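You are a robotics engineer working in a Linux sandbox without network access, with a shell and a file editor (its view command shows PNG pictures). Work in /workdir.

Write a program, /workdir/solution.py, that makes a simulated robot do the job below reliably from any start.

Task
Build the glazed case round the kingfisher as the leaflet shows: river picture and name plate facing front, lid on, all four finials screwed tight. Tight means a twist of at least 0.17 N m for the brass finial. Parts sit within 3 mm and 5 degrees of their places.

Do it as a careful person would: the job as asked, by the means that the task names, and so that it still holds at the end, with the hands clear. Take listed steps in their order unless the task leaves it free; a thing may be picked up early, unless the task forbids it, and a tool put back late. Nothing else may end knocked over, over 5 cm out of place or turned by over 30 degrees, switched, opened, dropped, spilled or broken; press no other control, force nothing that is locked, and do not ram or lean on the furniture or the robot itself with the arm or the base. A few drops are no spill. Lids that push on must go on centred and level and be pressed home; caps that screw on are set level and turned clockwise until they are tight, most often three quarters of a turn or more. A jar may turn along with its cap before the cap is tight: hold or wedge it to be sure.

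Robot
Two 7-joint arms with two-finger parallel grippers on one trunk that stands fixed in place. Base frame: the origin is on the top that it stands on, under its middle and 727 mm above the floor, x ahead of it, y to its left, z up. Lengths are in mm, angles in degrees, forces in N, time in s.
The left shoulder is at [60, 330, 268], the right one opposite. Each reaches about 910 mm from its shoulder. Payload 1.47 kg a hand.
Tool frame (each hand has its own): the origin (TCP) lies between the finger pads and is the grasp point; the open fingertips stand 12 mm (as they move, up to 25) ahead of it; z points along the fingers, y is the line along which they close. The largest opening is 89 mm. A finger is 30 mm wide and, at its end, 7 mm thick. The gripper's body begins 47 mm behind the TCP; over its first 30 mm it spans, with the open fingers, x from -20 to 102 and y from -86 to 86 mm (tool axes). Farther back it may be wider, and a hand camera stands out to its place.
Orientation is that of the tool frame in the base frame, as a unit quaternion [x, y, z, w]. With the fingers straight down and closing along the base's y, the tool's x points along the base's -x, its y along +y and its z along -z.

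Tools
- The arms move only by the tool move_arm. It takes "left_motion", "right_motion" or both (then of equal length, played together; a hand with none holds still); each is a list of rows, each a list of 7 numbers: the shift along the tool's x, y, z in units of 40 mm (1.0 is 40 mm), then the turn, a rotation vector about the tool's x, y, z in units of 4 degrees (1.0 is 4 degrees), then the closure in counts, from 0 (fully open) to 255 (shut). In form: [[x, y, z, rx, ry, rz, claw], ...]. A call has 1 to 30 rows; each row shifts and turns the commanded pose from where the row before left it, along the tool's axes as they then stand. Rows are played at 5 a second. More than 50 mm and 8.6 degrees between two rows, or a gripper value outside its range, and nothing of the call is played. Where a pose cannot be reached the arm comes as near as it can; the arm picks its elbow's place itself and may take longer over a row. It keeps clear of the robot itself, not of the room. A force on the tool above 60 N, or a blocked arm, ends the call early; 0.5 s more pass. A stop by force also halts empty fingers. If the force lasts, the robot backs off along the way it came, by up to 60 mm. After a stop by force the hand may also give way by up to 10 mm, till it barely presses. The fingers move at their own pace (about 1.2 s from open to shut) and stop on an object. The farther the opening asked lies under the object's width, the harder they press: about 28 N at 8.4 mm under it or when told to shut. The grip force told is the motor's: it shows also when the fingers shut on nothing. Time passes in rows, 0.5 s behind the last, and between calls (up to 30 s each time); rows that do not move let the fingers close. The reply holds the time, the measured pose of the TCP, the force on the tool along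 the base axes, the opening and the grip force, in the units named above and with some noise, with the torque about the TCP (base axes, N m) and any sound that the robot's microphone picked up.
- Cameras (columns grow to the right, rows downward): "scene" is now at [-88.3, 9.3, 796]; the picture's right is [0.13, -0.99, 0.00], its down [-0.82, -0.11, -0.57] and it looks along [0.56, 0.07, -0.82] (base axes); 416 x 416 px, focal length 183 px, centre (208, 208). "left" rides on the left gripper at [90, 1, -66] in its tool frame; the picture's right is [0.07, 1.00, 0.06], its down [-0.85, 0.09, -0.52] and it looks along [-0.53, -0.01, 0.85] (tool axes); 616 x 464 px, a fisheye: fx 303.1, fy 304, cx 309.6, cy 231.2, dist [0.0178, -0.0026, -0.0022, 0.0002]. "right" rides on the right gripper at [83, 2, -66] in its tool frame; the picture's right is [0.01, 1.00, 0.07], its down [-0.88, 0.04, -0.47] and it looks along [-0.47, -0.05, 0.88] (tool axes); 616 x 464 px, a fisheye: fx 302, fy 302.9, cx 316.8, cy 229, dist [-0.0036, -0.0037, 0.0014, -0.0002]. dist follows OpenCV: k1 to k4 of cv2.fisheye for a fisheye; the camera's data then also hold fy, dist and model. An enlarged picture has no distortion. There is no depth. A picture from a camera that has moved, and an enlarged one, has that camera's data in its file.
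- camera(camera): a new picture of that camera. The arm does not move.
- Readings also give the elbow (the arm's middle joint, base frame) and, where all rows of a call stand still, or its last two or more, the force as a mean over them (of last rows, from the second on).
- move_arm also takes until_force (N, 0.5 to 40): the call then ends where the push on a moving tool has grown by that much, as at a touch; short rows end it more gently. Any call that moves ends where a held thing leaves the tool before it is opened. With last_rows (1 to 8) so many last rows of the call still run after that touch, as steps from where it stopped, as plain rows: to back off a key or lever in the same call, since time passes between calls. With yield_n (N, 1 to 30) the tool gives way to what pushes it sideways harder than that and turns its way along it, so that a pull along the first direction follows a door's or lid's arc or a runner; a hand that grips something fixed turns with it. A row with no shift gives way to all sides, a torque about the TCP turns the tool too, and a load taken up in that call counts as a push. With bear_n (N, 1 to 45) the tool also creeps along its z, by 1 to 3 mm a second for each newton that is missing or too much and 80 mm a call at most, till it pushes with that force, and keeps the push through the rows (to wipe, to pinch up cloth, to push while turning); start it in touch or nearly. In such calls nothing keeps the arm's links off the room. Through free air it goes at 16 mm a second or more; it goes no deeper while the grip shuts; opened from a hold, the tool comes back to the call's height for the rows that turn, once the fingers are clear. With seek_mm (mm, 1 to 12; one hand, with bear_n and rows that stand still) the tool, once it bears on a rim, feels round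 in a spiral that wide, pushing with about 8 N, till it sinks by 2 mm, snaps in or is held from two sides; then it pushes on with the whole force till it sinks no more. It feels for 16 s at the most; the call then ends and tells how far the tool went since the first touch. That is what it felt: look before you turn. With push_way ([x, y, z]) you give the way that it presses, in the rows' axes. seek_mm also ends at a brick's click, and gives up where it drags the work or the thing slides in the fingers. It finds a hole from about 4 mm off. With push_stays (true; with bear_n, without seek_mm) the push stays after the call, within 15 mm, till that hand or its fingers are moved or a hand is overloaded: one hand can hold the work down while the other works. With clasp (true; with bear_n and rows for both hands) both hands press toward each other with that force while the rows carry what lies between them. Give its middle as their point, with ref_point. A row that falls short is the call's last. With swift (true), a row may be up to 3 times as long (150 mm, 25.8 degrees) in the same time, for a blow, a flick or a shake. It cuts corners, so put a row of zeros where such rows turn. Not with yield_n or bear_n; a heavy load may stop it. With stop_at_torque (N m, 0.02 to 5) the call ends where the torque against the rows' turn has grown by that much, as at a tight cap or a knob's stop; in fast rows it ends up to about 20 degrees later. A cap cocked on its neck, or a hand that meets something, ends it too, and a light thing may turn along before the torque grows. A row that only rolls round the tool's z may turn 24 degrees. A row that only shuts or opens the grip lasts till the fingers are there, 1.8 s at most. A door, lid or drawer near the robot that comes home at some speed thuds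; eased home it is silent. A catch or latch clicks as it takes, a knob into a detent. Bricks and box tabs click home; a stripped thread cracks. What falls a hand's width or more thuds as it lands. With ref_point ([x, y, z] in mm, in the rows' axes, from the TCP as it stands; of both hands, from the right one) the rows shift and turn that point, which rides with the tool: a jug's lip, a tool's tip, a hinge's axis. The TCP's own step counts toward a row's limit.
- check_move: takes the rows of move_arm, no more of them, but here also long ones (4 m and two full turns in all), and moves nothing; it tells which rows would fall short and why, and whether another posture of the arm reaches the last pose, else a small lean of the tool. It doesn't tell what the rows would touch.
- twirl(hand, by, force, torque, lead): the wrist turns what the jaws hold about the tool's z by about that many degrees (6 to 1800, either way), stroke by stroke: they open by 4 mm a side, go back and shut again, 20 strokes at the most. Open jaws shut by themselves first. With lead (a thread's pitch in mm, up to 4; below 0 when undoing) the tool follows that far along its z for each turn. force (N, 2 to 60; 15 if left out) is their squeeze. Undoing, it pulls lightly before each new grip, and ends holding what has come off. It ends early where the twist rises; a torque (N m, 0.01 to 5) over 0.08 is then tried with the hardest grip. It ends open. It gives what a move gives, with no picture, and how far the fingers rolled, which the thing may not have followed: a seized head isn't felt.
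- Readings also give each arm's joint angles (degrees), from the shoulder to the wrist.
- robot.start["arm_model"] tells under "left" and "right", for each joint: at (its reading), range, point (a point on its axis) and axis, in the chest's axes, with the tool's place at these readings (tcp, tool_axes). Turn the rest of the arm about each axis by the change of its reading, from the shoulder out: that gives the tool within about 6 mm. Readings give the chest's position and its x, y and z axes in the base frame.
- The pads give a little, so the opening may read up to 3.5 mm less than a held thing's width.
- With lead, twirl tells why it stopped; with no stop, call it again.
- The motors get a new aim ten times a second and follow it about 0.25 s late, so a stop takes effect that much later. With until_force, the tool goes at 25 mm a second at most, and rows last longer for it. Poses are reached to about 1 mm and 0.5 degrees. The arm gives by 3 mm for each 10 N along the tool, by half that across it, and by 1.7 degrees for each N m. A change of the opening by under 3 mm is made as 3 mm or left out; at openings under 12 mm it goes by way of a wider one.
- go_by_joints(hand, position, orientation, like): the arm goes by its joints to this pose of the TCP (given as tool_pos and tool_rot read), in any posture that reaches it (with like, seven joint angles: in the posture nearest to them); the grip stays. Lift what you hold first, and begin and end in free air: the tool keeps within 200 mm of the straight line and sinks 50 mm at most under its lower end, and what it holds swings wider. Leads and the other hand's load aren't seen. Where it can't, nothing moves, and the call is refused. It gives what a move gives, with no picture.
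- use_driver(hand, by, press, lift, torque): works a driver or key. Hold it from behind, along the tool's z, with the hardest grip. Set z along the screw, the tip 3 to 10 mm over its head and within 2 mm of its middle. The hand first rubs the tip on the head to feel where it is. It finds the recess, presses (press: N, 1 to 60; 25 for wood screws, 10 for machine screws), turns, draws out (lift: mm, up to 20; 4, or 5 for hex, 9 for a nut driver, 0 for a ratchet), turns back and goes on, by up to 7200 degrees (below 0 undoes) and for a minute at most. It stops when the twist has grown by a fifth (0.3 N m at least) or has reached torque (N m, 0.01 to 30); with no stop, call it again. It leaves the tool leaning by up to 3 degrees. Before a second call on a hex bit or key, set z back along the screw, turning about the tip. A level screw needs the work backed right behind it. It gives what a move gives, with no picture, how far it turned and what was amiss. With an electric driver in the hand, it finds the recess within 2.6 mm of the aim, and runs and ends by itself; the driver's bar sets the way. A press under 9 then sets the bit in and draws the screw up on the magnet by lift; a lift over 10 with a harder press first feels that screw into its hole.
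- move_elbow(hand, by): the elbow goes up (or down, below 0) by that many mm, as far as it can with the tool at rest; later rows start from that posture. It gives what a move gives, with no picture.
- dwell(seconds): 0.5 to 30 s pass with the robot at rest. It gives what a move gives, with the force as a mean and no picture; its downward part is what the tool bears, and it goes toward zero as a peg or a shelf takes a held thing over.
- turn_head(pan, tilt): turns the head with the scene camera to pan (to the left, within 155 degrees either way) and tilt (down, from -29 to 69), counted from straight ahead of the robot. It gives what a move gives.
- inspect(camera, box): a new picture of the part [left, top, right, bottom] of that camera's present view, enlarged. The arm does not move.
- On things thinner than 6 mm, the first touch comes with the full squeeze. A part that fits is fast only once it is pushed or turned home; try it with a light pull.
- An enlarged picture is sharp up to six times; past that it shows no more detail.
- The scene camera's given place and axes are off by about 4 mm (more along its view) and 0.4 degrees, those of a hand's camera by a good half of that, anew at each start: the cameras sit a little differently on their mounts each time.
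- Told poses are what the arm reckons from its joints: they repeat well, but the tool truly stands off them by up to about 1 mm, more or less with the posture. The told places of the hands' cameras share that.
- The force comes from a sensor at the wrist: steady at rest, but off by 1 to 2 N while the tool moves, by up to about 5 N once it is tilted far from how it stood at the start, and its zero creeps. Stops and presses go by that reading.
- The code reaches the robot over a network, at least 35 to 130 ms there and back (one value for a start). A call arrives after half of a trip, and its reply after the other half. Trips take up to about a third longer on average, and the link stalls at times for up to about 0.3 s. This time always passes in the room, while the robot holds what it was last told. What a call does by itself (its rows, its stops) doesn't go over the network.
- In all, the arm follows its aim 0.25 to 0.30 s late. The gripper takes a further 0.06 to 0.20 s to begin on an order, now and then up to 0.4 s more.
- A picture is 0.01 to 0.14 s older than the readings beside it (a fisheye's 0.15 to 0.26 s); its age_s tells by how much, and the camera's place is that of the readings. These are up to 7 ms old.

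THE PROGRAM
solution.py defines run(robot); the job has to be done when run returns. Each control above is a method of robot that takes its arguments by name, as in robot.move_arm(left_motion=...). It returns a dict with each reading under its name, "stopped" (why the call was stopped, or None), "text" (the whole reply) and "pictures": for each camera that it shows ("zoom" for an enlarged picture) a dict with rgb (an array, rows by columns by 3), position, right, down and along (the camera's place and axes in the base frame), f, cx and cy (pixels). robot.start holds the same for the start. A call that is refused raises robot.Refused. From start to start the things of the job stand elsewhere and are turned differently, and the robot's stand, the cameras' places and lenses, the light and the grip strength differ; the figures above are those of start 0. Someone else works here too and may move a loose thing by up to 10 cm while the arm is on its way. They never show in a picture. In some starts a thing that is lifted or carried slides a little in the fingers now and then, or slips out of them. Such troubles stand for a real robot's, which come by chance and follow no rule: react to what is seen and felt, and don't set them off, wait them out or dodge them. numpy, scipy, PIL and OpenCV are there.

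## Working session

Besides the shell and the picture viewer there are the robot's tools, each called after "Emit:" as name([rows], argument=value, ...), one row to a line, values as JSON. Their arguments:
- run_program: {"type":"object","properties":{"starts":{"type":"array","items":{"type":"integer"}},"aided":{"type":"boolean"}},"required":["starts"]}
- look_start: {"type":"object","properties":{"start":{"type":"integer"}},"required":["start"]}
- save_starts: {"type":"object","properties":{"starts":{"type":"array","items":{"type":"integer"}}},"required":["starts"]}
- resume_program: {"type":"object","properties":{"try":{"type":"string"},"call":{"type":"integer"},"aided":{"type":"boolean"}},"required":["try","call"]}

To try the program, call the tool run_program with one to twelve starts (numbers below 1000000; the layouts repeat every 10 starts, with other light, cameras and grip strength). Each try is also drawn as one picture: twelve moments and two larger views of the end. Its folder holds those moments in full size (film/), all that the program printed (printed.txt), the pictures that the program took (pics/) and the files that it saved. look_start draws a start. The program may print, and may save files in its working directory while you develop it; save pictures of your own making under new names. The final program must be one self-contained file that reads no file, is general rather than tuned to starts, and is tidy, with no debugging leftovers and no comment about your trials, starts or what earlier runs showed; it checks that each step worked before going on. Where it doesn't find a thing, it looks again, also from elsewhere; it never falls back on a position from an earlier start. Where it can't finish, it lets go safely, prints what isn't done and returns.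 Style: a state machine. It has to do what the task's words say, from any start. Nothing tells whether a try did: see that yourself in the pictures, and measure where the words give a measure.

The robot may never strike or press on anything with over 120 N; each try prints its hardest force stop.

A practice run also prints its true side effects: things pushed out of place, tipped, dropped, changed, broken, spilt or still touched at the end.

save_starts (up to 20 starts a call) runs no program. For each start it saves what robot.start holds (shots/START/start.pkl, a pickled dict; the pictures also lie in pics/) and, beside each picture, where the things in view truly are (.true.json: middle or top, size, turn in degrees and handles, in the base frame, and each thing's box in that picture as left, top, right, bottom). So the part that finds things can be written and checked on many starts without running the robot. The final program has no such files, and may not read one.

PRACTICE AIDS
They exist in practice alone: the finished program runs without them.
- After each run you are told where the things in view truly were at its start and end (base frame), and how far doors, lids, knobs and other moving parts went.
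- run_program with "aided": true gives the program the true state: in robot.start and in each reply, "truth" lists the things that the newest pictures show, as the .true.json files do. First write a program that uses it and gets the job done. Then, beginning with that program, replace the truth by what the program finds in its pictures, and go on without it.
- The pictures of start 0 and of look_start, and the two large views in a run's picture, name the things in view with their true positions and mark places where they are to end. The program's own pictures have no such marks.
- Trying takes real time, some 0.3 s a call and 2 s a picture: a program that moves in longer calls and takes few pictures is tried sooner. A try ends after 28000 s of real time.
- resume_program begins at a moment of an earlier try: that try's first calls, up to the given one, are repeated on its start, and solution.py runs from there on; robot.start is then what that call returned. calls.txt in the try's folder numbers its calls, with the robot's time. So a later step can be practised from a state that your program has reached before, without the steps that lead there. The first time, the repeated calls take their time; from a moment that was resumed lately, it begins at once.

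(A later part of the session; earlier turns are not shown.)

```bash
cd /workdir && cat src/d_bench.py
```

```text
# ---------------------------------------------------------------------------------- the bench

FOUND = 0.38    # the least support of a part that is really there


@dataclass(eq=False)
class Part:
    kind: Kind
    place: np.ndarray
    seat: np.ndarray = None     # its pose in the case's frame, once it is built in


def tint_at(views, points, screens=()):
    """The median tint of the points in all views, or None if too few of them show."""
    tints = np.vstack([np.zeros((0, 2))] + [view.tints(points, screens) for view in views])
    return np.median(tints, axis=0) if len(tints) > 10 else None


def face_tint(view, shape, place, face, screens):
    """The tint of a shape's body, or of its front, back or top where that faces the camera."""
    points = 0.7 * shape.skin + 0.3 * shape.middle
    if face != "body":
        _, side, top = normal = {"front": (0, -1, 0), "back": (0, 1, 0), "top": (0, 0, 1)}[face]
        if unit(apply(inverse(place), view.eye) - shape.middle) @ normal < 0.15:
            return None
        heights = [1] if top else np.linspace(0.6, 0.85, 4)
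        points = np.array(list(itertools.product(np.linspace(-0.8, 0.8, 25), [side], heights))) * shape.high
    return tint_at([view], apply(place, points), screens)


def tint_miss(views, kind, place, screens):
    """How far the colours at that place are from those of the kind."""
    pairs = [(face_tint(view, kind.shape, place, face, screens), tint) for face, tint in kind.tints.items() for view in views]
    misses = [length(seen - known) / (1 + 2 * length(known)) for seen, known in pairs if seen is not None]
    return np.mean(misses) if misses else 0.0


def measure_plinth(views, rough, scale):
    """From views of one camera round the plinth: the camera's correction, the plinth's pose and its scale."""
    guesses = Relief(views, rough, 170, 2).search(plinth_shape(scale), pose(), 360, 1) if views else ()
    if not guesses:
        return None
    fits = [(*refine(views, plinth_shape(size), guesses[0], (5, 5, 10, 0.1, 0.1, 2), 10, slack=1.5), size)
            for size in scale * np.linspace(0.92, 1.08, 7)]
    case, _, scale = max(fits, key=lambda fit: fit[1])
    for _ in range(2):
        result = calibrate(views, plinth_shape(scale), case)
        if result is None:
            return None
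        correction, case, scale = *result[:2], scale * result[2]
    return correction, case, scale


def clearance(tool, opening, obstacles):
    """How near the hand comes to the obstacles on its way straight down to that pose, up to 20 mm."""
    hand = hand_shape(round(opening))
    points = obstacles[length(obstacles[:, :2] - tool[:2, 3]) < 170]
    points = np.vstack([points - UP * lift for lift in (0, 25, 50)])
    points = points[points[:, 2] > apply(tool, hand.corners)[:, 2].min() - 1.5]
    return hand.gap(apply(inverse(tool), points)).min(initial=20.0)


class Bench:
    """What is known of the case and of the parts round it."""

    def __init__(self, case, scale):
        self.case, self.scale = case, scale
        self.plinth, self.kinds = plinth_shape(scale), part_kinds(scale)
        self.parts, self.stands = [], []
        self.trays = [case @ pose((x * scale, 50 * scale, 0)) for x in (280, -280)]

    @property
    def floor(self):
        return self.case[2, 3]

    def loose(self, kind=None):
        return [part for part in self.parts if part.seat is None and kind in (None, part.kind)]

    def missing(self, kind):
        return len(kind.seats) - sum(part.kind is kind for part in self.parts)

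    def free_seats(self, kind):
        taken = [part.seat[:3, 3] for part in self.parts if part.kind is kind and part.seat is not None]
        return [seat for seat in kind.seats if all(length(seat[:3, 3] - other) > 1 for other in taken)]

    def solids(self, but=None):
        parts = [(part.kind.shape, part.place) for part in self.parts if part is not but]
        return [(self.plinth, self.case)] + parts + self.stands

    def obstacles(self, but=None):
        points = np.vstack([apply(place, shape.skin) for shape, place in self.solids(but)])
        return points[np.unique((points / 4).round(), axis=0, return_index=True)[1]]

    def follow_case(self, views):
        """See where the case stands now, and shift each camera's views so that they agree on it."""
        screens = self.solids()[1:]
        case, support = refine(views, self.plinth, self.case, (3, 3, 0.3, 0.05, 0.05, 1.5), 5, screens)
        if not support > FOUND:
            case, support = refine(views, self.plinth, self.case, (15, 15, 0.3, 0.05, 0.05, 8), 20, screens)
        if not support > FOUND:
            raise Setback("the case is not where it stood")
        case = pose((*case[:2, 3], self.floor), heading_of(case[:, 0]))
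        for part in self.parts:
            if part.seat is not None:
                part.place = case @ inverse(self.case) @ part.place
        self.case = case
        for group in [list(group) for _, group in itertools.groupby(views, lambda view: view.source)]:
            seen, support = refine(group, self.plinth, case, (0.6, 0.6, 0.6, 0.12, 0.12, 0.12), 1.9, screens)
            for view in group if support > FOUND else ():
                view.move(case @ inverse(seen))

    def examine(self, views, kind, place, but=None, doubt=1.0):
        """Fit a part near that place; returns its pose, and its support less a fine for wrong colours."""
        screens = self.solids(but)
        top = (*apply(place, kind.shape.middle)[:2], apply(place, kind.shape.corners)[:, 2].max())
        spread = 5, 5, *(doubt * np.array([1, 5 if kind.shape.high[1] < 4 else 1, 1, 6]))
        place, support = refine(views, kind.shape, place, spread, 8, screens, kind.slack + 0.15,
                                pose(top, heading_of(place[:, 0])))
        ways = [place, place @ pose(yaw=180)] if "front" in kind.tints else [place]
        misses = [tint_miss(views, kind, way, screens) for way in ways]
        return ways[np.argmin(misses)], np.nan_to_num(support) - 3 * max(min(misses) - 0.08, 0)

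    def taken(self, kind, place):
        """Whether a part at that place would stand in or over a known thing."""
        points = apply(place, kind.shape.skin[::5])
        return any((shape.gap(apply(inverse(other), cloud)) < 4).mean() > 0.3
                   for shape, other in self.solids() if shape is not kind.stand
                   for cloud in (points, points * (1, 1, 0) + UP * other[2, 3]))

    def discover(self, reliefs):
        """Add the missing parts that the reliefs show, the largest ones first."""
        for kind in sorted(filter(self.missing, self.kinds), key=lambda kind: -kind.shape.solids[0].area):
            fits = []
            for relief in reliefs:
                guesses = relief.search(kind.shape, pose(UP * kind.rest), kind.symmetry, 20)
                guesses = (guess for guess in guesses if not self.taken(kind, guess))
                fits += [self.examine(relief.views, kind, guess)
                         for guess in itertools.islice(guesses, self.missing(kind) + 2)]
            for place, score in sorted(fits, key=lambda fit: -fit[1]):
                if score > FOUND and self.missing(kind) and not self.taken(kind, place):
                    self.parts.append(Part(kind, place))
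                    if kind.stand:
                        self.stands.append((kind.stand, pose((*place[:2, 3], self.floor), heading_of(self.case[:, 0]))))
```

```bash
cd /workdir && cat src/e_arm.py src/f_plan.py
```

```text
# ---------------------------------------------------------------------------------- the robot

WIDEST = 88.9


class Setback(Exception):
    """A step did not work."""


class Blocked(Setback):
    """An arm cannot go the way that was planned."""


@lru_cache(maxsize=None)
def hand_shape(opening):
    """The gripper and its camera in the tool frame."""
    pad = opening / 2
    tip = np.sqrt(55 ** 2 - (pad - 9) ** 2) - 30.4

    def slab(*rows):
        return np.array([(sign * x, y, z) for x, ys, z in rows for y in ys for sign in (-1, 1)])

    finger = [
        slab((12, (pad, pad + 7), tip), (15, (pad, pad + 7), tip - 3), (15, (pad, pad + 7), tip - 43)),
        slab((9, (pad, pad + 13), tip - 7), (9, (pad, pad + 13), tip - 43)),
        slab((17, (pad + 5, pad + 19), tip - 39), (17, (12,), -76), (13, (pad + 35,), tip - 58),
             (13, (59 + 0.3 * opening,), -70), (13, (50,), -100)),
    ]
    body = [
        slab((20, (-30, 30), -47), (25, (-50, 50), -77), (38, (-52, 52), -100), (38, (-52, 52), -150)),
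        box(14, 25, -120, -85, (-43, 0)),
        box(18, 15, -85, -48, (86, 1)),
        box(37, 15, -150, -85, (67, 1)),
        lathe((45, -150), (45, -250), sides=8),
    ]
    return Shape(finger + [solid * (1, -1, 1) for solid in finger] + body)


def camera_pose(picture):
    matrix = pose(picture["position"])
    axes = np.column_stack([picture["right"], picture["down"], picture["along"]])
    matrix[:3, :3] = Rotation.from_matrix(axes).as_matrix()
    return matrix


def numbers(values):
    return [float(value) for value in values]


class Chain:
    """The joints of one arm."""

    STRAIGHTEST = 40    # of the elbow
    INWARD = 10         # the left shoulder would brush the leaflet beside it if it turned farther out

    def __init__(self, model, chest):
        self.zero, self.range = np.array(model["at"]), np.array(model["range"])
        self.points, self.axes = np.array(model["point"]) + chest, unit(np.array(model["axis"]))
        self.tool = pose(np.array(model["tcp"]) + chest)
        self.tool[:3, :3] = np.transpose(model["tool_axes"])
        self.shoulder = self.points[0]

    def forward(self, joints):
        """The tool's pose, and a point and the axis of each joint."""
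        turn, shift, points, axes = np.eye(3), np.zeros(3), [], []
        for point, axis, angle in zip(self.points, self.axes, np.radians(joints - self.zero)):
            points.append(turn @ point + shift)
            axes.append(turn @ axis)
            turn = turn @ cv2.Rodrigues(axis * angle)[0]
            shift = points[-1] - turn @ point
        moved = np.eye(4)
        moved[:3, :3], moved[:3, 3] = turn, shift
        return moved @ self.tool, np.array(points), np.array(axes)

    def solve(self, target, margin=3.0):
        """Joint angles, elbow up and off their limits, that reach the target; or None."""
        joints = np.array([heading_of(target[:3, 3] - self.shoulder) * self.axes[0, 2], 10, 0, 100, 0, 70, 0])
        tool, _, axes = self.forward(joints)
        x, wanted = tool[:3, 1], target[:3, 1]
        joints[6] = np.degrees(np.arctan2(np.cross(x, wanted) @ axes[6], x @ wanted))
        joints = self.converge(joints, target, fixed=2)
        if joints is not None and self.shoulder[1] > 0 and joints[0] < self.INWARD:
            joints[[0, 2]] = self.INWARD, joints[0] - self.INWARD
            joints = self.converge(joints, target, fixed=0)
        if joints is None or joints[3] < self.STRAIGHTEST:
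            return None
        return joints if ((joints > self.range[:, 0] + margin) & (joints < self.range[:, 1] - margin)).all() else None

    def converge(self, joints, target, fixed):
        """Move all joints but one till the tool is at the target."""
        free = np.arange(7) != fixed
        for _ in range(30):
            tool, points, axes = self.forward(joints)
            miss = np.r_[target[:3, 3] - tool[:3, 3], 200 * cv2.Rodrigues(target[:3, :3] @ tool[:3, :3].T)[0][:, 0]]
            if length(miss) < 0.3:
                return (joints + 177) % 360 - 177
            jacobian = np.r_[np.cross(axes, tool[:3, 3] - points).T, 200 * axes.T][:, free]
            step = jacobian.T @ np.linalg.solve(jacobian @ jacobian.T + 25 * np.eye(6), miss)
            joints[free] += np.degrees(step) * min(1, 0.4 / np.abs(step).max())
        return None


class Arm:
    """One arm with its gripper and camera. aim is the pose that it was last told to take."""

    def __init__(self, robot, side, readings):
        self.robot, self.side, self.readings = robot, side, readings
        self.chain = Chain(readings["arm_model"][side], np.array(readings["chest position"]))
        self.sign = np.sign(self.chain.shoulder[1])
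        self.bias, self.correction, self.grey = np.zeros(3), np.eye(4), np.zeros(2)
        picture = readings["pictures"][side]
        self.lens = picture["f"], np.array([picture["cx"], picture["cy"]]), np.array(picture["rgb"].shape[1::-1])
        self.mount = inverse(self.tool) @ camera_pose(picture)
        self.aim, self.opening = self.tool, WIDEST
        self.moved = False
        self.other = None

    def read(self, name):
        return np.array(self.readings[f"{self.side}_{name}"], float)

    @property
    def tool(self):
        matrix = pose(self.read("tool_pos") + self.bias)
        matrix[:3, :3] = Rotation.from_quat(self.read("tool_rot")).as_matrix()
        return matrix

    @property
    def width(self):
        return float(self.read("width"))

    @property
    def holding(self):
        return self.opening == 0 and self.width > 1.0

    def outward(self, point):
        """The heading from the shoulder to a point."""
        return heading_of(point - self.chain.shoulder)

    def call(self, control, **arguments):
        """Work a control; returns why it was stopped, or None."""
        held = self.holding
        try:
            reply = getattr(self.robot, control)(**arguments)
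        except self.robot.Refused as refusal:
            raise Blocked(f"{control} was refused: {refusal}") from refusal
        self.readings.update(reply)
        self.moved = control not in ("dwell", "inspect")
        if held and not self.holding and "left the tool" in reply["text"]:
            self.aim = self.tool
            raise Setback("the part slipped out of the fingers")
        return reply["stopped"]

    def play(self, rows, **options):
        claw = 255 * (1 - self.opening / WIDEST)
        return self.call("move_arm", **{f"{self.side}_motion": [numbers([*row, claw]) for row in rows]}, **options)

    def grip(self, opening):
        if opening != self.opening:
            self.opening = min(opening, WIDEST)
            self.play([np.zeros(6)])

    def glide(self, target, speed=150.0, touch=None):
        """Go straight to the target. With touch (N), returns whether something was met on the way."""
        start = self.aim
        shift, turn = target[:3, 3] - start[:3, 3], turn_between(start, target)
        count = int(np.clip(np.ceil(max(5 * length(shift) / speed, length(turn) / 6)), 1, 30))
        rows = [np.r_[shift @ (start @ twist(np.r_[0, 0, 0, turn * k / count]))[:3, :3] / 40, turn / 4] / count
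                for k in range(count)]
        stopped = self.play(rows, **({"until_force": touch} if touch else {}))
        if not stopped:
            self.aim = target
        elif touch and "as much as was asked" in stopped:
            share = np.clip((self.tool[:3, 3] - start[:3, 3]) @ shift / max(shift @ shift, 1e-6), 0, 1)
            self.aim = shifted(start @ twist(np.r_[0, 0, 0, turn * share]), shift * share)
        else:
            self.aim = self.tool
            raise Setback(stopped)
        if length(self.tool[:3, 3] - self.aim[:3, 3]) > 5 + length(self.read("ft_force")):
            self.aim = self.tool
            raise Blocked("the arm fell short")
        return bool(stopped)

    def trim(self, target):
        """Make up for the joints' friction till the tool stands right over the target."""
        for _ in range(4):
            miss = (target[:3, 3] - self.tool[:3, 3]) * (1, 1, 0)
            if length(miss) < 0.45 or length((self.aim - target)[:2, 3]) > 2:
                return
            self.glide(shifted(self.aim, 0.6 * miss))

    def raised(self, tool, height):
        tool = at_height(tool, height)
        return self.stretched(tool, apply(tool, FINGERTIP * UP))

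    def rise(self, height):
        if self.aim[2, 3] < height - 1:
            self.glide(self.raised(self.aim, height))

    def swing(self, target, load=(FINGERTIP * UP,), splits=2):
        """Go through free air by the joints, elbow up; in stages where the load (tool frame) would dip."""
        joints = self.chain.solve(target)
        if joints is None:
            raise Blocked("a pose is out of reach")
        halfway = self.chain.forward((self.read("joint angles") + joints) / 2)[0]
        first, middle, last = (apply(tool, load)[:, 2].min() for tool in (self.aim, halfway, target))
        dip = max(min(first, last) - middle, 0)
        halfway = self.raised(halfway, halfway[2, 3] + dip)
        can_split = splits and self.chain.solve(halfway) is not None
        if dip < 8 or not can_split:
            with contextlib.suppress(*([Blocked] if can_split else [])):
                return self.turn_joints(target, joints)
        self.swing(halfway, load, splits - 1)
        return self.swing(target, load, splits - 1)

    def turn_joints(self, target, joints):
        stopped = self.call("go_by_joints", hand=self.side, position=numbers(target[:3, 3] - self.bias),
                            orientation=numbers(Rotation.from_matrix(target[:3, :3]).as_quat()), like=numbers(joints))
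        self.aim = self.tool if stopped else target
        if stopped:
            raise Setback(stopped)

    def stretched(self, tool, pivot):
        """The tool pose, leaned outward about the pivot no more than the arm needs to reach it."""
        frame = pose(pivot, self.outward(pivot))
        leaned = (frame @ pose(pitch=-lean) @ inverse(frame) @ tool for lean in range(0, 25, 6))
        return next((option for option in leaned if self.chain.solve(option) is not None), tool)

    def park(self):
        """Go to a place high up on the arm's own side."""
        place = self.chain.shoulder + (330, 110 * self.sign, 110)
        if length(self.aim[:3, 3] - place) > 5:
            self.swing(fingers_down(place, self.outward(place)))

    def bones(self, joints):
        """Points along the forearm and the hand."""
        tool, points, _ = self.chain.forward(joints)
        line = [points[3], points[5], apply(tool, 20 * UP), apply(tool, self.mount[:3, 3])]
        return np.vstack([np.linspace(a, b, 8) for a, b in zip(line, line[1:])])

    def vantage(self, point, heading, slant, distance):
        """The tool pose from which the camera sees the point, slant off the vertical toward heading."""
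        tool = fingers_down((0, 0, 0), heading, 22 - slant)
        eye = point + distance * pose(yaw=heading, pitch=slant)[:3, 2]
        return shifted(tool, eye - apply(tool, self.mount[:3, 3]))

    def orbit(self, point, count, slants, distance, floor):
        """So many poses that look at the point from as different sides as the arm can reach above floor."""
        poses = [self.vantage(point, self.outward(point) + turn, slant, distance)
                 for turn in range(-150, 151, 30) for slant in slants]
        poses = [tool for tool in poses if tool[2, 3] > floor and self.chain.solve(tool) is not None]
        marks = np.array([apply(tool, [self.mount[:3, 3], (0, 0, -150), (0, 100, 0)]).ravel() for tool in poses])
        chosen = [0] if poses else []
        while 0 < len(chosen) < min(count, len(poses)):
            chosen.append(length(marks[:, None] - marks[chosen]).min(1).argmax())
        return [poses[k] for k in chosen]

    def tour(self, poses, points):
        """Pictures of the points from those of the poses that the arm gets to."""
        views, backward = [], bool(self.read("joint angles")[6] > 0)
        for tool in sorted(poses, key=lambda tool: self.chain.solve(tool)[6], reverse=backward):
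            with contextlib.suppress(Setback):
                self.swing(tool)
                views.append(self.look(points))
        self.park()
        return views

    def look(self, points, margin=6.0):
        """An enlarged picture that takes in the points, and margin round them."""
        if self.moved:
            self.call("dwell", seconds=0.6)
        focal, centre, size = self.lens
        local = apply(inverse(self.tool @ self.mount), points)
        pixels = centre + focal * unit(local[:, :2]) * np.arctan2(length(local[:, :2]), local[:, 2])[:, None]
        rim = (focal * margin / length(local))[:, None]
        low, high = np.clip([(pixels - rim).min(0), (pixels + rim).max(0)], centre - 200, centre + (200, 170))
        half = np.clip((high - low).max() / 2, 52, 170)
        middle = np.clip((low + high) / 2, half, size - half)
        self.call("inspect", camera=self.side, box=[int(edge) for edge in np.r_[middle - half, middle + half]])
        picture = self.readings["pictures"]["zoom"]
        hands = [(hand_shape(round(arm.width)), arm.tool) for arm in (self, self.other)]
        return View(picture, shifted(camera_pose(picture), self.bias) @ self.correction, hands, self.grey, self.side)



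# ---------------------------------------------------------------------------------- planning

TRANSIT = 290.0     # the least height of the TCP over the tray on the way between two places
GAPE = 12.0         # how much wider than a part the fingers open


@dataclass
class Plan:
    """How one part gets to its seat."""
    arm: Arm
    part: Part
    grasp: np.ndarray       # the tool's pose in the part's frame
    seat: np.ndarray        # the part's pose in the case's frame
    home: np.ndarray        # where the part was taken from
    width: float            # of the part, between the fingers

    @property
    def opening(self):
        return self.width + GAPE


def lifted(bench, arm, kind, place, grasp):
    """The tool pose right over that place, high enough for the part in hand to pass over the case."""
    tool = place @ grasp
    hang = tool[2, 3] - apply(place, kind.shape.corners)[:, 2].min()
    rise = UP * (bench.floor + max(TRANSIT, ROD_TIP * bench.scale + 28 + hang) - tool[2, 3])
    return arm.stretched(shifted(tool, rise), place[:3, 3] + rise)


def crowding(arm, tools, opening):
    """How much nearer than the robot allows the hand comes to its own column and to the other arm's shoulder."""
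    points = np.vstack([apply(tool, hand_shape(round(opening)).corners) for tool in tools])
    points = points[points[:, 2] < 420, :2]
    return sum(radius - length(points - owner.chain.shoulder[:2]).min(initial=radius)
               for owner, radius in ((arm, 85), (arm.other, 132)))


def strain(arm, way, opening):
    """The cost of a way up from a place, which grows toward the arm's limits; None beyond them."""
    joints = [arm.chain.solve(tool) for tool in way]
    if any(angles is None or abs(angles[6]) > 160 for angles in joints):
        return None
    bend = max(68 - joints[1][3], 0) / 4 + max(joints[0][3] - 166, 0) / 2
    return abs(joints[0][6]) / 100 + bend + crowding(arm, way, opening)


def plan_part(bench, arms, parts, seat, blocked):
    """Choose the part, arm and grasp that leave the most room; shun the (arm, tool pose) that were blocked."""
    kind, plans = parts[0].kind, []
    turns = [pose(yaw=yaw) for yaw in range(0, 360, kind.symmetry)]

    def best_turns(place, grasp, opening, obstacles, stroke):
        """For each arm that reaches there: the cost and the best of the part's like poses."""
        options = collections.defaultdict(list)
        for turned in (place @ turn for turn in turns):
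            tool = turned @ grasp
            room = clearance(tool, opening, obstacles)
            for arm in arms if room > 0 else ():
                way = tool, shifted(tool, stroke * UP), lifted(bench, arm, kind, turned, grasp)
                cost = strain(arm, way, opening)
                if cost is not None:
                    cost += 8 * sum(arm is who and length(apply(inverse(where) @ tool, arm.mount[:3, 3])
                                                          - arm.mount[:3, 3]) < 40 for who, where in blocked)
                    options[arm].append((cost + 60 / (room + 1), turned))
        return {arm: min(found, key=lambda option: option[0]) for arm, found in options.items()}

    clouds = {part: bench.obstacles(but=part) for part in parts}
    for grasp, width in kind.grasps:
        puts = best_turns(bench.case @ seat, grasp, width + GAPE, clouds[parts[0]], kind.entry + 20)
        for part in parts if puts else ():
            for arm, (cost, place) in best_turns(part.place, grasp, width + GAPE, clouds[part], 60).items():
                if arm in puts:
                    across = arm.sign * (place[1, 3] - bench.case[1, 3]) < 0
                    cost += puts[arm][0] + (180 - tilt_of(grasp)) / 8 + length(grasp[:2, 3]) / 12 + 2 * across
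                    plans.append((cost, Plan(arm, part, grasp, inverse(bench.case) @ puts[arm][1], place, width)))
    if not plans:
        raise Setback(f"no hand can take the {kind.name} to its place")
    return min(plans, key=lambda plan: plan[0])[1]


def plan_watch(arm, part, point, seated):
    """Where an arm best sees the part in the other hand and the point under it, clear of that hand's way down."""
    worker, options = arm.other, []
    postures = (worker.read("joint angles"), worker.chain.solve(seated))
    bones = np.vstack([worker.bones(joints) for joints in postures if joints is not None])
    back = inverse(worker.tool)
    skin = apply(back @ part.place, part.kind.shape.skin[::3])
    for heading, distance in itertools.product(range(40, 171, 10), (340, 400)):
        tool = arm.vantage(point, arm.sign * heading, 76, distance)
        joints = arm.chain.solve(tool, margin=10)
        if joints is not None and length(arm.bones(joints)[:, None] - bones).min() > 190:
            eye = apply(back @ tool, arm.mount[:3, 3])
            shown = 1 - hand_shape(round(worker.width)).hides(skin, eye).mean()
            options.append((np.sqrt(shown) * (0.5 + min(abs(unit(eye)[1]), 0.8)) - distance / 4000, tool))
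    return max(options, key=lambda option: option[0], default=(0, None))[1]
```

```bash
cd /workdir && cat src/g_job.py
```

```text
# ---------------------------------------------------------------------------------- the job

class Job:
    """A state machine: each state is a method that does one step, checks it and returns the next state."""

    SETBACKS = 5        # allowed for each part

    def __init__(self, robot):
        self.readings = dict(robot.start)
        self.arms = [Arm(robot, side, self.readings) for side in ("left", "right")]
        self.arms[1].other, self.arms[0].other = self.arms
        self.bench = self.plan = None
        self.guesses = self.guess_plinth()
        self.surveys = 0
        self.setbacks = collections.Counter()
        self.trouble = None
        self.blocked = []

    def run(self):
        state = self.wake
        while state:
            try:
                state = state()
            except Setback as setback:
                print(f"{state.__name__}: {setback}")
                built = sum(part.seat is not None for part in self.bench.parts) if self.bench else -1
                self.setbacks[built] += 1
                self.trouble = setback
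                state = self.recover if self.setbacks[built] <= self.SETBACKS else self.give_up

    # ------------------------------------------------------------------------------ states

    def wake(self):
        """Get both hands up and out of the way."""
        for arm in self.arms:
            arm.rise(TRANSIT + 30)
            arm.park()
        return self.survey if self.bench else self.find_plinth

    def find_plinth(self):
        """Look at the plinth from all sides, which tells its place and size and each camera's errors."""
        rough, results = next(self.guesses, None), []
        if rough is None:
            return self.give_up
        scale = USUAL_SCALE
        for arm in self.arms:
            shape = plinth_shape(scale)
            poses = [tool for count, distance in ((3, 265), (4, 420))
                     for tool in arm.orbit(apply(rough, 70 * UP), count, (0, 22, 42), distance, 230)]
            views = arm.tour(poses, apply(rough, shape.corners))
            result = measure_plinth(views, rough, scale)
            if result is None:
                raise Setback("the plinth is not where the scene camera saw it")
            arm.correction, rough, scale = arm.correction @ result[0], *result[1:]
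            beside = np.array(list(itertools.product((-145, -130, 130, 145), range(-60, 100, 10), [0])))
            arm.grey = arm.grey + tint_at(views, apply(rough, beside * scale), [(shape, rough)])
            results.append((rough[:3, 3], rough[:3, 0], scale))
        position, axis, scale = (np.mean(values, axis=0) for values in zip(*results))
        for arm, result in zip(self.arms, results):
            arm.bias = position - result[0]
            arm.aim = shifted(arm.aim, arm.bias)
        self.bench = Bench(pose(position, heading_of(axis)), scale)
        return self.survey

    def survey(self):
        """Look over both ends of the tray, from new places each time, and find all loose parts."""
        bench, reliefs = self.bench, []
        slant, distance = ((22, 370), (12, 420), (30, 400))[self.surveys % 3]
        self.surveys += 1
        for arm, tray in zip(self.arms, sorted(bench.trays, key=lambda tray: -tray[1, 3])):
            poses = arm.orbit(apply(tray, 40 * UP), 4, [slant], distance, bench.floor + 235)
            reliefs.append(Relief(arm.tour(poses, apply(tray, box(130, 140, 0, 90))), tray, 190))
        bench.parts = [part for part in bench.parts if part.seat is not None]
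        bench.discover([relief for relief in reliefs if relief.views])
        return self.choose

    def choose(self):
        """Plan the leaflet's next step."""
        bench = self.bench
        for kind in bench.kinds:
            for seat in bench.free_seats(kind):
                if not bench.loose(kind):
                    raise Setback(f"no {kind.name} is to be seen")
                self.plan = plan_part(bench, self.arms, bench.loose(kind), seat, self.blocked)
                self.plan.part.place = self.plan.home
                return self.approach
        return self.finish

    def approach(self):
        """Bring the open hand over the part, and see on the way that the part is still there."""
        plan, bench = self.plan, self.bench
        arm, part, kind = plan.arm, plan.part, plan.part.kind
        arm.other.park()
        arm.grip(plan.opening)
        arm.swing(arm.raised(part.place @ plan.grasp, bench.floor + TRANSIT))
        for _ in range(2):
            view = arm.look(apply(part.place, kind.shape.corners), 15)
            part.place, score = bench.examine([view], kind, part.place, part, 0.4)
            if score < FOUND:
                raise Setback(f"the {kind.name} is not where it was")
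            tool = part.place @ plan.grasp
            arm.glide(arm.raised(tool, apply(part.place, kind.shape.corners)[:, 2].max() + 40))
        plan.home = part.place
        return self.pick

    def pick(self):
        plan = self.plan
        arm, part, kind = plan.arm, plan.part, plan.part.kind
        if arm.glide(part.place @ plan.grasp, touch=6):
            raise Setback(f"the hand met something on its way to the {kind.name}")
        arm.trim(part.place @ plan.grasp)
        arm.grip(0)
        if not plan.width - 4 < arm.width < plan.width + 3 or not arm.holding:
            arm.grip(plan.opening)
            raise Setback(f"the fingers missed the {kind.name}")
        arm.glide(shifted(arm.aim, 25 * part.place[:3, 2]), speed=40)
        return self.carry

    def carry(self):
        """Take the part over its seat, and bring the other hand's camera beside it."""
        plan, bench = self.plan, self.bench
        arm, part = plan.arm, plan.part
        self.bring_over(bench.case @ plan.seat)
        watch = plan_watch(arm.other, part, at_height(part.place, bench.floor + 225)[:3, 3], self.seated_tool(0))
        if watch is not None:
            with contextlib.suppress(Blocked):
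                arm.other.swing(watch)
        return self.align

    def align(self):
        """Measure how the part sits in the hand, and hold it right over its seat."""
        plan, kind = self.plan, self.plan.part.kind
        for height, doubt in ((18, 1.0), (5, 0.4)):
            self.gauge(doubt)
            plan.arm.glide(self.seated_tool(kind.entry + height))
        return self.insert

    def insert(self):
        """Lower the part by touch; where it meets a rim, try again a little to the side."""
        plan = self.plan
        arm, kind = plan.arm, plan.part.kind
        for x, y in ((0, 0), (1, 0), (-1, 0), (0, 1.2), (0, -1.2), (2, 0), (-2, 0)):
            side = arm.aim[:3, :2] @ (x, y) * (1, 1, 0)
            above = shifted(self.seated_tool(kind.entry + 4), side)
            arm.glide(above)
            arm.trim(above)
            inside = max(kind.entry - 14, kind.thread - 3)
            arm.glide(at_height(arm.aim, self.seated_tool(inside)[2, 3]), speed=12, touch=4)
            if self.height() < kind.entry - min(0.5 * (kind.entry - kind.thread), 7):
                break
            arm.rise(above[2, 3])
        else:
            raise Setback(f"the {kind.name} does not find its way in")
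        for force in (8, 16):
            if self.height() > kind.thread + 0.5:
                arm.glide(at_height(arm.aim, self.seated_tool(kind.thread - 3)[2, 3]), touch=force)
        if self.height() > kind.thread + 1.5:
            raise Setback(f"the {kind.name} sticks {self.height():.0f} mm over its seat")
        return self.screw if kind.thread else self.release

    def screw(self):
        """Turn the finial till it is tight."""
        plan, arm = self.plan, self.plan.arm
        heading = heading_of(plan.grasp[:, 1]) + 90
        upright = pose(yaw=heading) @ plan.part.kind.grasps[0][0]
        if length(turn_between(plan.grasp, upright)) > 1.5 or length((plan.grasp - upright)[:3, 3]) > 1.5:
            height, plan.grasp = self.height(), upright
            arm.grip(plan.opening)
            arm.glide(self.seated_tool(height), speed=30)
            arm.trim(self.seated_tool(height))
        for _ in range(5):
            arm.opening = plan.opening
            stopped = arm.call("twirl", hand=arm.side, by=720, lead=1.0, torque=TIGHT, force=20)
            arm.aim, arm.opening = arm.tool, arm.width
            if stopped and "torque asked for" in stopped:
                return self.release
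        raise Setback("the finial does not get tight")

    def release(self):
        plan = self.plan
        plan.arm.grip(plan.opening)
        plan.part.place = self.bench.case @ plan.seat
        plan.arm.glide(shifted(plan.arm.aim, 20 * UP), speed=50)
        plan.arm.rise(self.bench.floor + TRANSIT)
        return self.verify

    def verify(self):
        """See that the part sits where it belongs."""
        plan, bench = self.plan, self.bench
        part, kind = plan.part, plan.part.kind
        views = self.look_on()
        seat = bench.case @ plan.seat
        part.place, support = refine(views, kind.shape, seat, (1.5, 1.5, 3, 1, 1, 2), 5, bench.solids(part), kind.slack)
        miss = length(part.place[:3, 3] - seat[:3, 3])
        if support < 0.8 * FOUND or miss > 3 or tilt_of(part.place) > 5:
            raise Setback(f"the {kind.name} does not sit in its place")
        part.seat = plan.seat
        return self.choose

    def finish(self):
        for arm in self.arms:
            arm.park()
        print("The case is built and all four finials are tight.")

    def recover(self):
        """Back off; go on with the part if it is still in the hand, else look for all parts anew."""
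        plan = self.plan
        if plan is None:
            return self.wake
        arm = plan.arm
        if arm.aim[2, 3] < self.bench.floor + TRANSIT - 20:
            arm.glide(shifted(arm.aim, 20 * UP), speed=40)
        if isinstance(self.trouble, Blocked):
            self.blocked.append((arm, self.seated_tool(0) if arm.holding else plan.home @ plan.grasp))
            if arm.holding:
                self.put_back()
        if arm.holding:
            return self.carry
        self.plan = None
        return self.wake

    def give_up(self):
        """Put back what a hand holds, get clear and tell what is left to do."""
        with contextlib.suppress(Setback):
            if self.plan and self.plan.arm.holding:
                self.put_back()
        with contextlib.suppress(Setback):
            self.wake()
        kinds = self.bench.kinds if self.bench else ()
        left = [f"{kind.name} x {len(self.bench.free_seats(kind))}" for kind in kinds if self.bench.free_seats(kind)]
        print("Not done:", ", ".join(left) or "the plinth was not found")

    # ------------------------------------------------------------------------------ helpers

    def guess_plinth(self):
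        """Poses where the scene camera sees something like the plinth, turning the head when they run out."""
        arm = self.arms[0]
        for pan in (0, 35, -35):
            arm.call("turn_head", pan=pan, tilt=55)
            arm.call("inspect", camera="scene", box=[133, 133, 283, 283])
            picture = self.readings["pictures"]["zoom"]
            view = View(picture, camera_pose(picture))
            middle = view.eye - view.camera[:3, 2] * view.eye[2] / view.camera[2, 2]
            yield from Relief([view], pose(middle), 350, 3).search(plinth_shape(USUAL_SCALE), pose(), 360, 2)

    def seated_tool(self, height):
        """The tool pose that holds the part so high over its seat."""
        return shifted(self.bench.case @ self.plan.seat @ self.plan.grasp, height * UP)

    def height(self):
        """How high over its seat the part in hand is."""
        return self.plan.arm.tool[2, 3] - self.seated_tool(0)[2, 3]

    def look_on(self):
        """Views of the part and the case from both hands, made to agree on the case."""
        bench, arm, part = self.bench, self.plan.arm, self.plan.part
        corners = apply(part.place, part.kind.shape.corners)
        scene = np.r_[corners, apply(bench.case, bench.plinth.corners)]
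        views = [arm.look(scene), arm.other.look(scene), arm.other.look(corners, 20)]
        bench.follow_case(views)
        return views

    def gauge(self, doubt):
        """Measure where the part sits in the hand."""
        plan, bench = self.plan, self.bench
        arm, part, kind = plan.arm, plan.part, plan.part.kind
        if not arm.holding:
            raise Setback(f"the {kind.name} slipped out of the fingers")
        part.place = arm.tool @ inverse(plan.grasp)
        views = self.look_on()
        for size in (doubt, 3.0):
            spread = np.array([4 * size, 0.8, 4 * size, *kind.wobble]) * (1, 1, 1, 1, size, 1)
            place, support = refine(views, kind.shape, part.place, spread, 10 * size, bench.solids(part), kind.slack,
                                    arm.tool @ pose(12 * UP))
            if support > FOUND:
                part.place, plan.grasp = place, inverse(place) @ arm.tool
                return
        raise Setback(f"the {kind.name} cannot be made out in the hand")

    def bring_over(self, place):
        """Lift the part in hand and carry it over that place."""
        plan = self.plan
        arm, part = plan.arm, plan.part
        target = lifted(self.bench, arm, part.kind, place, plan.grasp)
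        arm.rise(target[2, 3])
        arm.swing(target, apply(inverse(plan.grasp), part.kind.shape.corners))
        part.place = arm.tool @ inverse(plan.grasp)

    def put_back(self):
        plan, arm = self.plan, self.plan.arm
        arm.other.park()
        self.bring_over(plan.home)
        arm.glide(shifted(plan.home @ plan.grasp, 30 * UP))
        arm.glide(shifted(plan.home @ plan.grasp, -2 * UP), touch=4)
        arm.grip(plan.opening)


def run(robot):
    Job(robot).run()
```

```bash
cd /workdir && cat dev/hook.py dev/rec.py dev/sum.py dev/ed.py dev/find_test.py dev/plan_test.py; ls; ls runs 2>/dev/null | tail -30; df -h . | tail -1; free -g; nproc
```

```text
# ======== development harness
import pickle,time,traceback,builtins
np.set_printoptions(precision=1,suppress=True,linewidth=200)
class H: job=None; views=[]; fits=[]; t0=time.time(); calls=0; state=''; f=None; snaps=[]; truth={}
def log(*a):
    builtins.print(*a,file=H.f,flush=True)
def print(*a): builtins.print(*a); log('!!',*a)
def sname(sh):
    b=H.job.bench
    if b:
        if sh is b.plinth: return 'plinth'
        for k in b.kinds:
            if sh is k.shape: return k.name
            if sh is k.stand: return 'stand '+k.name
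    return getattr(sh,'hand',None)
_hs=hand_shape
def hand_shape(o):
    s=_hs(o); s.hand=o; return s
_call=Arm.call
def call(self,control,**kw):
    H.calls+=1
    try: r=_call(self,control,**kw)
    finally:
        if control in('move_arm','twirl') or (control=='go_by_joints' and self.readings.get('stopped')):
            b=H.job.bench; T=self.tool; p=T[:3,3] if b is None else apply(inverse(b.case),T[:3,3])
            t=self.readings['text']; extra=' | '.join(l for l in t.split('\n') if l.startswith(('stopped','fingers rolled','sound','heard','note','twirl')))
            log('    #%d %s %s P'%(H.calls,self.side[0],control[:4]),p,'F',self.read('ft_force'),'w',self.width,kw.get('until_force',''),extra.replace('the force on the tool changed by as much as was asked; the commanded pose now lies on the row\'s line, as far along as the tool got','touch')[:260])
        T=self.readings.get('truth')
        for t in (T['things'] if isinstance(T,dict) else T) or []:
            k=(t['name'],tuple(np.round(t['centre'])),t.get('tilt'))
            if k not in H.truth: H.truth[k]=(H.calls,t)
    return r
Arm.call=call
_look=Arm.look
def look(self,*a,**k):
    v=_look(self,*a,**k); p=self.readings['pictures']['zoom']; v.id=len(H.views)
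    H.views.append(dict(jpg=cv2.imencode('.jpg',np.asarray(p['rgb'])[...,::-1],[1,96,cv2.IMWRITE_JPEG_SAMPLING_FACTOR,cv2.IMWRITE_JPEG_SAMPLING_FACTOR_444])[1],f=p['f'],cx=p['cx'],cy=p['cy'],camera=v.camera,grey=v.grey,source=v.source,screens=[(sname(s),P) for s,P in v.screens],call=H.calls,state=H.state,truth=self.readings.get('truth')))
    return v
Arm.look=look
_refine=refine
def refine(views,shape,place,spread,reach,screens=(),slack=.2,pivot=None):
    Q,q=_refine(views,shape,place,spread,reach,screens,slack,pivot); n=sname(shape)
    if n and H.state not in('survey','find_plinth'):
        H.fits.append(dict(views=[(v.id,v.camera) for v in views],name=n,place=place,spread=spread,reach=reach,screens=[(sname(s),P) for s,P in screens],slack=slack,pivot=pivot,Q=Q,q=q,state=H.state))
        F=pose(apply(place,shape.middle),heading_of(H.job.bench.case[:,0])) if pivot is None else pivot; D=inverse(F)@Q@inverse(place)@F
        log('  fit%d %s v%s q %.2f'%(len(H.fits)-1,n,[v.id for v in views],q),D[:3,3],turn_between(pose(),D))
    return Q,q
def wrap(name):
    f=getattr(Job,name)
    def g(self):
        H.state=name; p=self.plan
        log('%s %s #%d t %.0f real %.0f'%(name.upper(),p.part.kind.name if p and name!='choose' else '',H.calls,self.readings['time'],time.time()-H.t0))
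        if self.bench and name in('choose','recover','screw','insert'):
            b=self.bench; H.snaps.append(dict(state=name,call=H.calls,case=b.case,scale=b.scale,trays=b.trays,parts=[(q.kind.name,q.place,q.seat) for q in b.parts],stands=[(sname(s),P) for s,P in b.stands],
                arms=[(a.bias,a.correction,a.grey,a.aim,a.opening) for a in self.arms],plan=p and p.part in b.parts and (p.arm.side,b.parts.index(p.part),p.grasp,p.seat,p.home,p.width)))
        if name=='screw' and not SCREW: p.seat=shifted(p.seat,UP*p.part.kind.thread*.999); p.part.kind.seats[[length((s-p.seat)[:2,3])<1 for s in p.part.kind.seats].index(True)]=p.seat; return self.release
        r=f(self); p=self.plan
        if name=='find_plinth' and self.bench: log('  scale %.4f'%self.bench.scale,self.bench.case[:3,3],[a.bias for a in self.arms],[np.round(a.grey,2).tolist() for a in self.arms])
        if name=='survey': log('  ',[(q.kind.name[:3],*np.round(apply(inverse(self.bench.case),q.place[:3,3])[:2]).astype(int).tolist()) for q in self.bench.loose()])
        if name=='choose' and r==self.approach: log('  plan',p.arm.side,p.part.kind.name,'lean %.0f'%(180-tilt_of(p.grasp)),'room %.1f %.1f'%tuple(clearance(P@p.grasp,p.opening,self.bench.obstacles(p.part)) for P in(p.home,self.bench.case@p.seat)),p.seat[:3,3])
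        if name=='insert': log('  height %.1f'%self.height())
        return r
    g.__name__=name; setattr(Job,name,g)
for n in 'wake find_plinth survey choose approach pick carry align insert screw release verify finish recover give_up'.split(): wrap(n)
def run(robot):
    H.f=open('log.txt','w'); H.views=[];H.fits=[];H.snaps=[];H.truth={};H.calls=0;H.t0=time.time()
    try:
        H.job=Job(robot); H.job.run()
    except Exception: print(traceback.format_exc()[-900:])
    finally:
        pickle.dump(dict(views=H.views,fits=H.fits,snaps=H.snaps,truth=list(H.truth.values()),scale=H.job.bench and H.job.bench.scale,start={k:v for k,v in robot.start.items()}),open('rec.pkl','wb'))
        print('sim %.0f real %.0f'%(H.job.readings['time'],time.time()-H.t0))
exec(open('dev/lib.py').read())
class Rec:
    def __init__(self,name):
        self.__dict__.update(pickle.load(open(glob.glob(f'runs/{name}*/rec.pkl')[0],'rb')))
        self.K={k.name:k for k in part_kinds(self.scale or .95)}; self.plinth=plinth_shape(self.scale or .95)
    def shape(self,n): return hand_shape(n) if not isinstance(n,str) else self.plinth if n=='plinth' else self.K[n[6:]].stand if n.startswith('stand') else self.K[n].shape
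    def scr(self,S): return [(self.shape(n),P) for n,P in S]
    def view(self,i,camera=None):
        r=self.views[i]; v=View(dict(r,rgb=cv2.imdecode(r['jpg'],1)[...,::-1]),r['camera'],self.scr(r['screens']),r['grey'],r['source']); v.id=i
        if camera is not None: v.move(camera@inverse(v.camera))
        return v
    def args(self,i):
        f=self.fits[i]; return dict(views=[self.view(*a) for a in f['views']],shape=self.shape(f['name']),place=f['place'],spread=f['spread'],reach=f['reach'],screens=self.scr(f['screens']),slack=f['slack'],pivot=f['pivot'])
    def ov(self,i,crop=True,size=450,Q=None):
        a=self.args(i); return [overlay(v,[(a['shape'],self.fits[i]['Q'] if Q is None else Q)],a['screens'],crop,size) for v in a['views']]
    def job(self,k):
        S=self.snaps[k]; J=Job(type('R',(),dict(start=self.start))); B=J.bench=Bench(S['case'],S['scale']); B.kinds=list(self.K.values()); B.plinth=self.plinth; B.trays=S['trays']
        B.parts=[Part(self.K[n],P,s) for n,P,s in S['parts']]; B.stands=self.scr(S['stands'])
        for a,x in zip(J.arms,S['arms']): a.bias,a.correction,a.grey,a.aim,a.opening=x
        if S['plan']: side,i,g,seat,home,w=S['plan']; J.plan=Plan(J.arms[side=='right'],B.parts[i],g,seat,home,w)
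        return J
NAMES={'kingfisher name plate':'name plate','river pebble':'pebble','reed tuft':'reed tuft','kingfisher':'kingfisher','grooved pillar':'pillar','painted backdrop':'backdrop','wide pane':'wide pane','narrow pane':'narrow pane','case lid':'lid','brass finial':'finial'}
def runs(*pats): return [os.path.basename(os.path.dirname(f)) for p in pats for f in sorted(glob.glob(f'runs/{p}*/rec.pkl'))]
import sys,re,glob
for name in sys.argv[1:]:
  for f in sorted(glob.glob(f'/workdir/runs/{name}*/log.txt')):
    print('==',f.split('/')[-2]); out=[];st=''
    for l in open(f):
        m=re.match(r'([A-Z_]+) ',l)
        if m: st=m[1]; n=0
        if l.startswith('  plan'): m=re.match(r'  plan (.)\w+ (.*) lean (\d+) room (\d+)\S* (\d+)',l); out.append('%s %s%s r%s/%s'%(m[2][:6],m[1],m[3],m[4],m[5]))
        m=re.match(r'  fit\d+ (.*) v\[.*\] q (\S+) \[(.*)\] \[(.*)\]',l)
        if m and m[1]!='plinth' and out:
            d=[float(x) for x in (m[3]+' '+m[4]).split()]
            out[-1]+=' %s%s'%(st[:2].lower(),m[2][1:])+(str([round(x,1) for x in d]).replace(' ','') if max(map(abs,d))>2 else '')
        if st=='INSERT' and re.search(r'w \S+ 4 ',l): n+=1
        if l.startswith('  height'): out[-1]+=' n%d h%s'%(n,l.split()[1])
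        if l.startswith('!!') and out: out[-1]+=' '+l.strip()[:60]
    print('\n'.join(out))
import glob
def sub(old,new,n=1):
    hits=[f for f in sorted(glob.glob('/workdir/src/*.py'))+['/workdir/dev/hook.py'] if old in open(f).read()]
    assert len(hits)==1,(hits,old)
    s=open(hits[0]).read(); assert s.count(old)==n,(s.count(old),old)
    open(hits[0],'w').write(s.replace(old,new))
def method(name,new,indent=4):
    """replace a def (to the next line of the same or lower indent)"""
    import re
    pat=re.compile(r'^%sdef %s\(.*?\n(?=\n+ {0,%d}\S|\n*\Z)'%(' '*indent,name,indent),re.S|re.M)
    hits=[f for f in sorted(glob.glob('/workdir/src/*.py')) if pat.search(open(f).read())]
    assert len(hits)==1,(hits,name)
    s=open(hits[0]).read(); assert len(pat.findall(s))==1,name
    open(hits[0],'w').write(pat.sub(lambda m:new.lstrip('\n'),s))
exec(open('dev/data.py').read())
res={};TT={}
ex=Bench.examine
def examine(self,views,kind,place,but=None):
    P,q=ex(self,views,kind,place,but)
    d=[(length(apply(P,kind.shape.middle)-apply(T,kind.shape.middle)),T) for k,T in ALL if k.name==kind.name]; d,T=min(d,key=lambda x:x[0])
    st in(20,21,26,29) and res.setdefault((kind.name,bool(d<8)),[]).append(q); return P,q
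Bench.examine=examine
for st,rec,s,P0,K,V,ALL in sets():
    B=Bench(shifted(P0,UP*.7),s); t0=time.time()
    for h,M in zip(('left','right'),B.trays):
        g=tint_at(V[h],apply(M,np.random.default_rng(0).uniform(-1,1,(300,3))*(100,100,0)))
        for v in V[h]: v.grey=g
    B.discover([Relief(V[h],M,190) for h,M in zip(V,B.trays)])
    o=[]
    for p in B.parts:
        for f in p.kind.tints:
            for v in V['left']+V['right']:
                t=face_tint(v,p.kind.shape,p.place,f,B.solids(p))
                if t is not None: TT.setdefault((p.kind.name,f),[]).append(t)
    for p in B.parts:
        d,T=min([(length(p.place[:3,3]-T[:3,3]),T) for k,T in ALL if k.name==p.kind.name],key=lambda x:x[0]); y=(turn_between(T,p.place)[2]+p.kind.symmetry/2)%p.kind.symmetry-p.kind.symmetry/2
        if (d>4 or abs(y)>5.1) and p.kind.name!='finial': o.append('%s %.0f %.0f'%(p.kind.name,d,y))
    print(st,len(B.parts),'%.1fs'%(time.time()-t0),o)
for k in sorted(res): print(k,np.sort(res[k])[:8] if k[1] else np.sort(res[k])[-8:])
for k,r in TT.items(): print(k,len(r),np.median(r,0),np.std(r,0))
exec(open('dev/data.py').read())
st0=pickle.load(open(glob.glob('shots/*/start.pkl')[0],'rb'))
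J=Job(type('R',(),dict(start=st0)))
for st,rec,s,P0,K,V,ALL in sets():
    B=Bench(P0,s); KK={k.name:k for k in B.kinds}
    for k,P in ALL:
        if k.name in KK:
            B.parts.append(Part(KK[k.name],P))
            if k.stand: B.stands.append((KK[k.name].stand,pose((*P[:2,3],B.floor),heading_of(P0[:,0]))))
    o=[];t0=time.time()
    for k in B.kinds:
        for seat in k.seats:
            if not B.loose(k): continue
            try: p=plan_part(B,J.arms,B.loose(k),seat,[])
            except Setback as e: o.append('FAIL '+k.name); continue
            a=p.arm; T=lifted(B,a,k,B.case@p.seat,p.grasp); J.readings.update({a.side+'_tool_pos':T[:3,3],a.side+'_tool_rot':Rotation.from_matrix(T[:3,:3]).as_quat(),a.side+'_joint angles':a.chain.solve(T),a.side+'_width':k.width}); p.part.place=T@inverse(p.grasp)
            w=plan_watch(a.other,p.part,at_height(p.part.place,225)[:3,3],B.case@p.seat@p.grasp)
            o.append('%s %s%.0f %.0f/%.0f%s'%(k.name[:3],p.arm.side[0],180-tilt_of(p.grasp),*[clearance(P@p.grasp,p.opening,B.obstacles(p.part)) for P in(p.home,B.case@p.seat)],' j%.0f,%.0f'%(a.chain.solve(p.home@p.grasp)[3],a.chain.solve(shifted(B.case@p.seat@p.grasp,UP*(k.entry+20)))[3])+(' NOWATCH' if w is None else '')+(' CROWD%.0f'%crowding(a,[p.home@p.grasp],p.opening) if crowding(a,[p.home@p.grasp],p.opening) else '')))
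            p.part.seat=p.seat; p.part.place=B.case@p.seat
    print(st,'%.0fs'%(time.time()-t0),', '.join(o))
dev
lay.py
mk.sh
mont.py
pics
runs
shots
solution.py
src
start0
010_start20
010_start21
010_start22
010_start23
010_start25
010_start26
010_start27
010_start28
010_start29
011_start20
011_start21
011_start26
011_start29
012_start30
012_start31
012_start32
012_start39
013_start31
014_start39
015_start31
016_start32
017_start32
018_start40
018_start41
018_start42
018_start49
019_start43
019_start45
019_start46
019_start52
/dev/vda        252G  3.5G   78G   5% /
               total        used        free      shared  buff/cache   available
Mem:               3           0           3           0           0           3
Swap:              0           0           0
2
```

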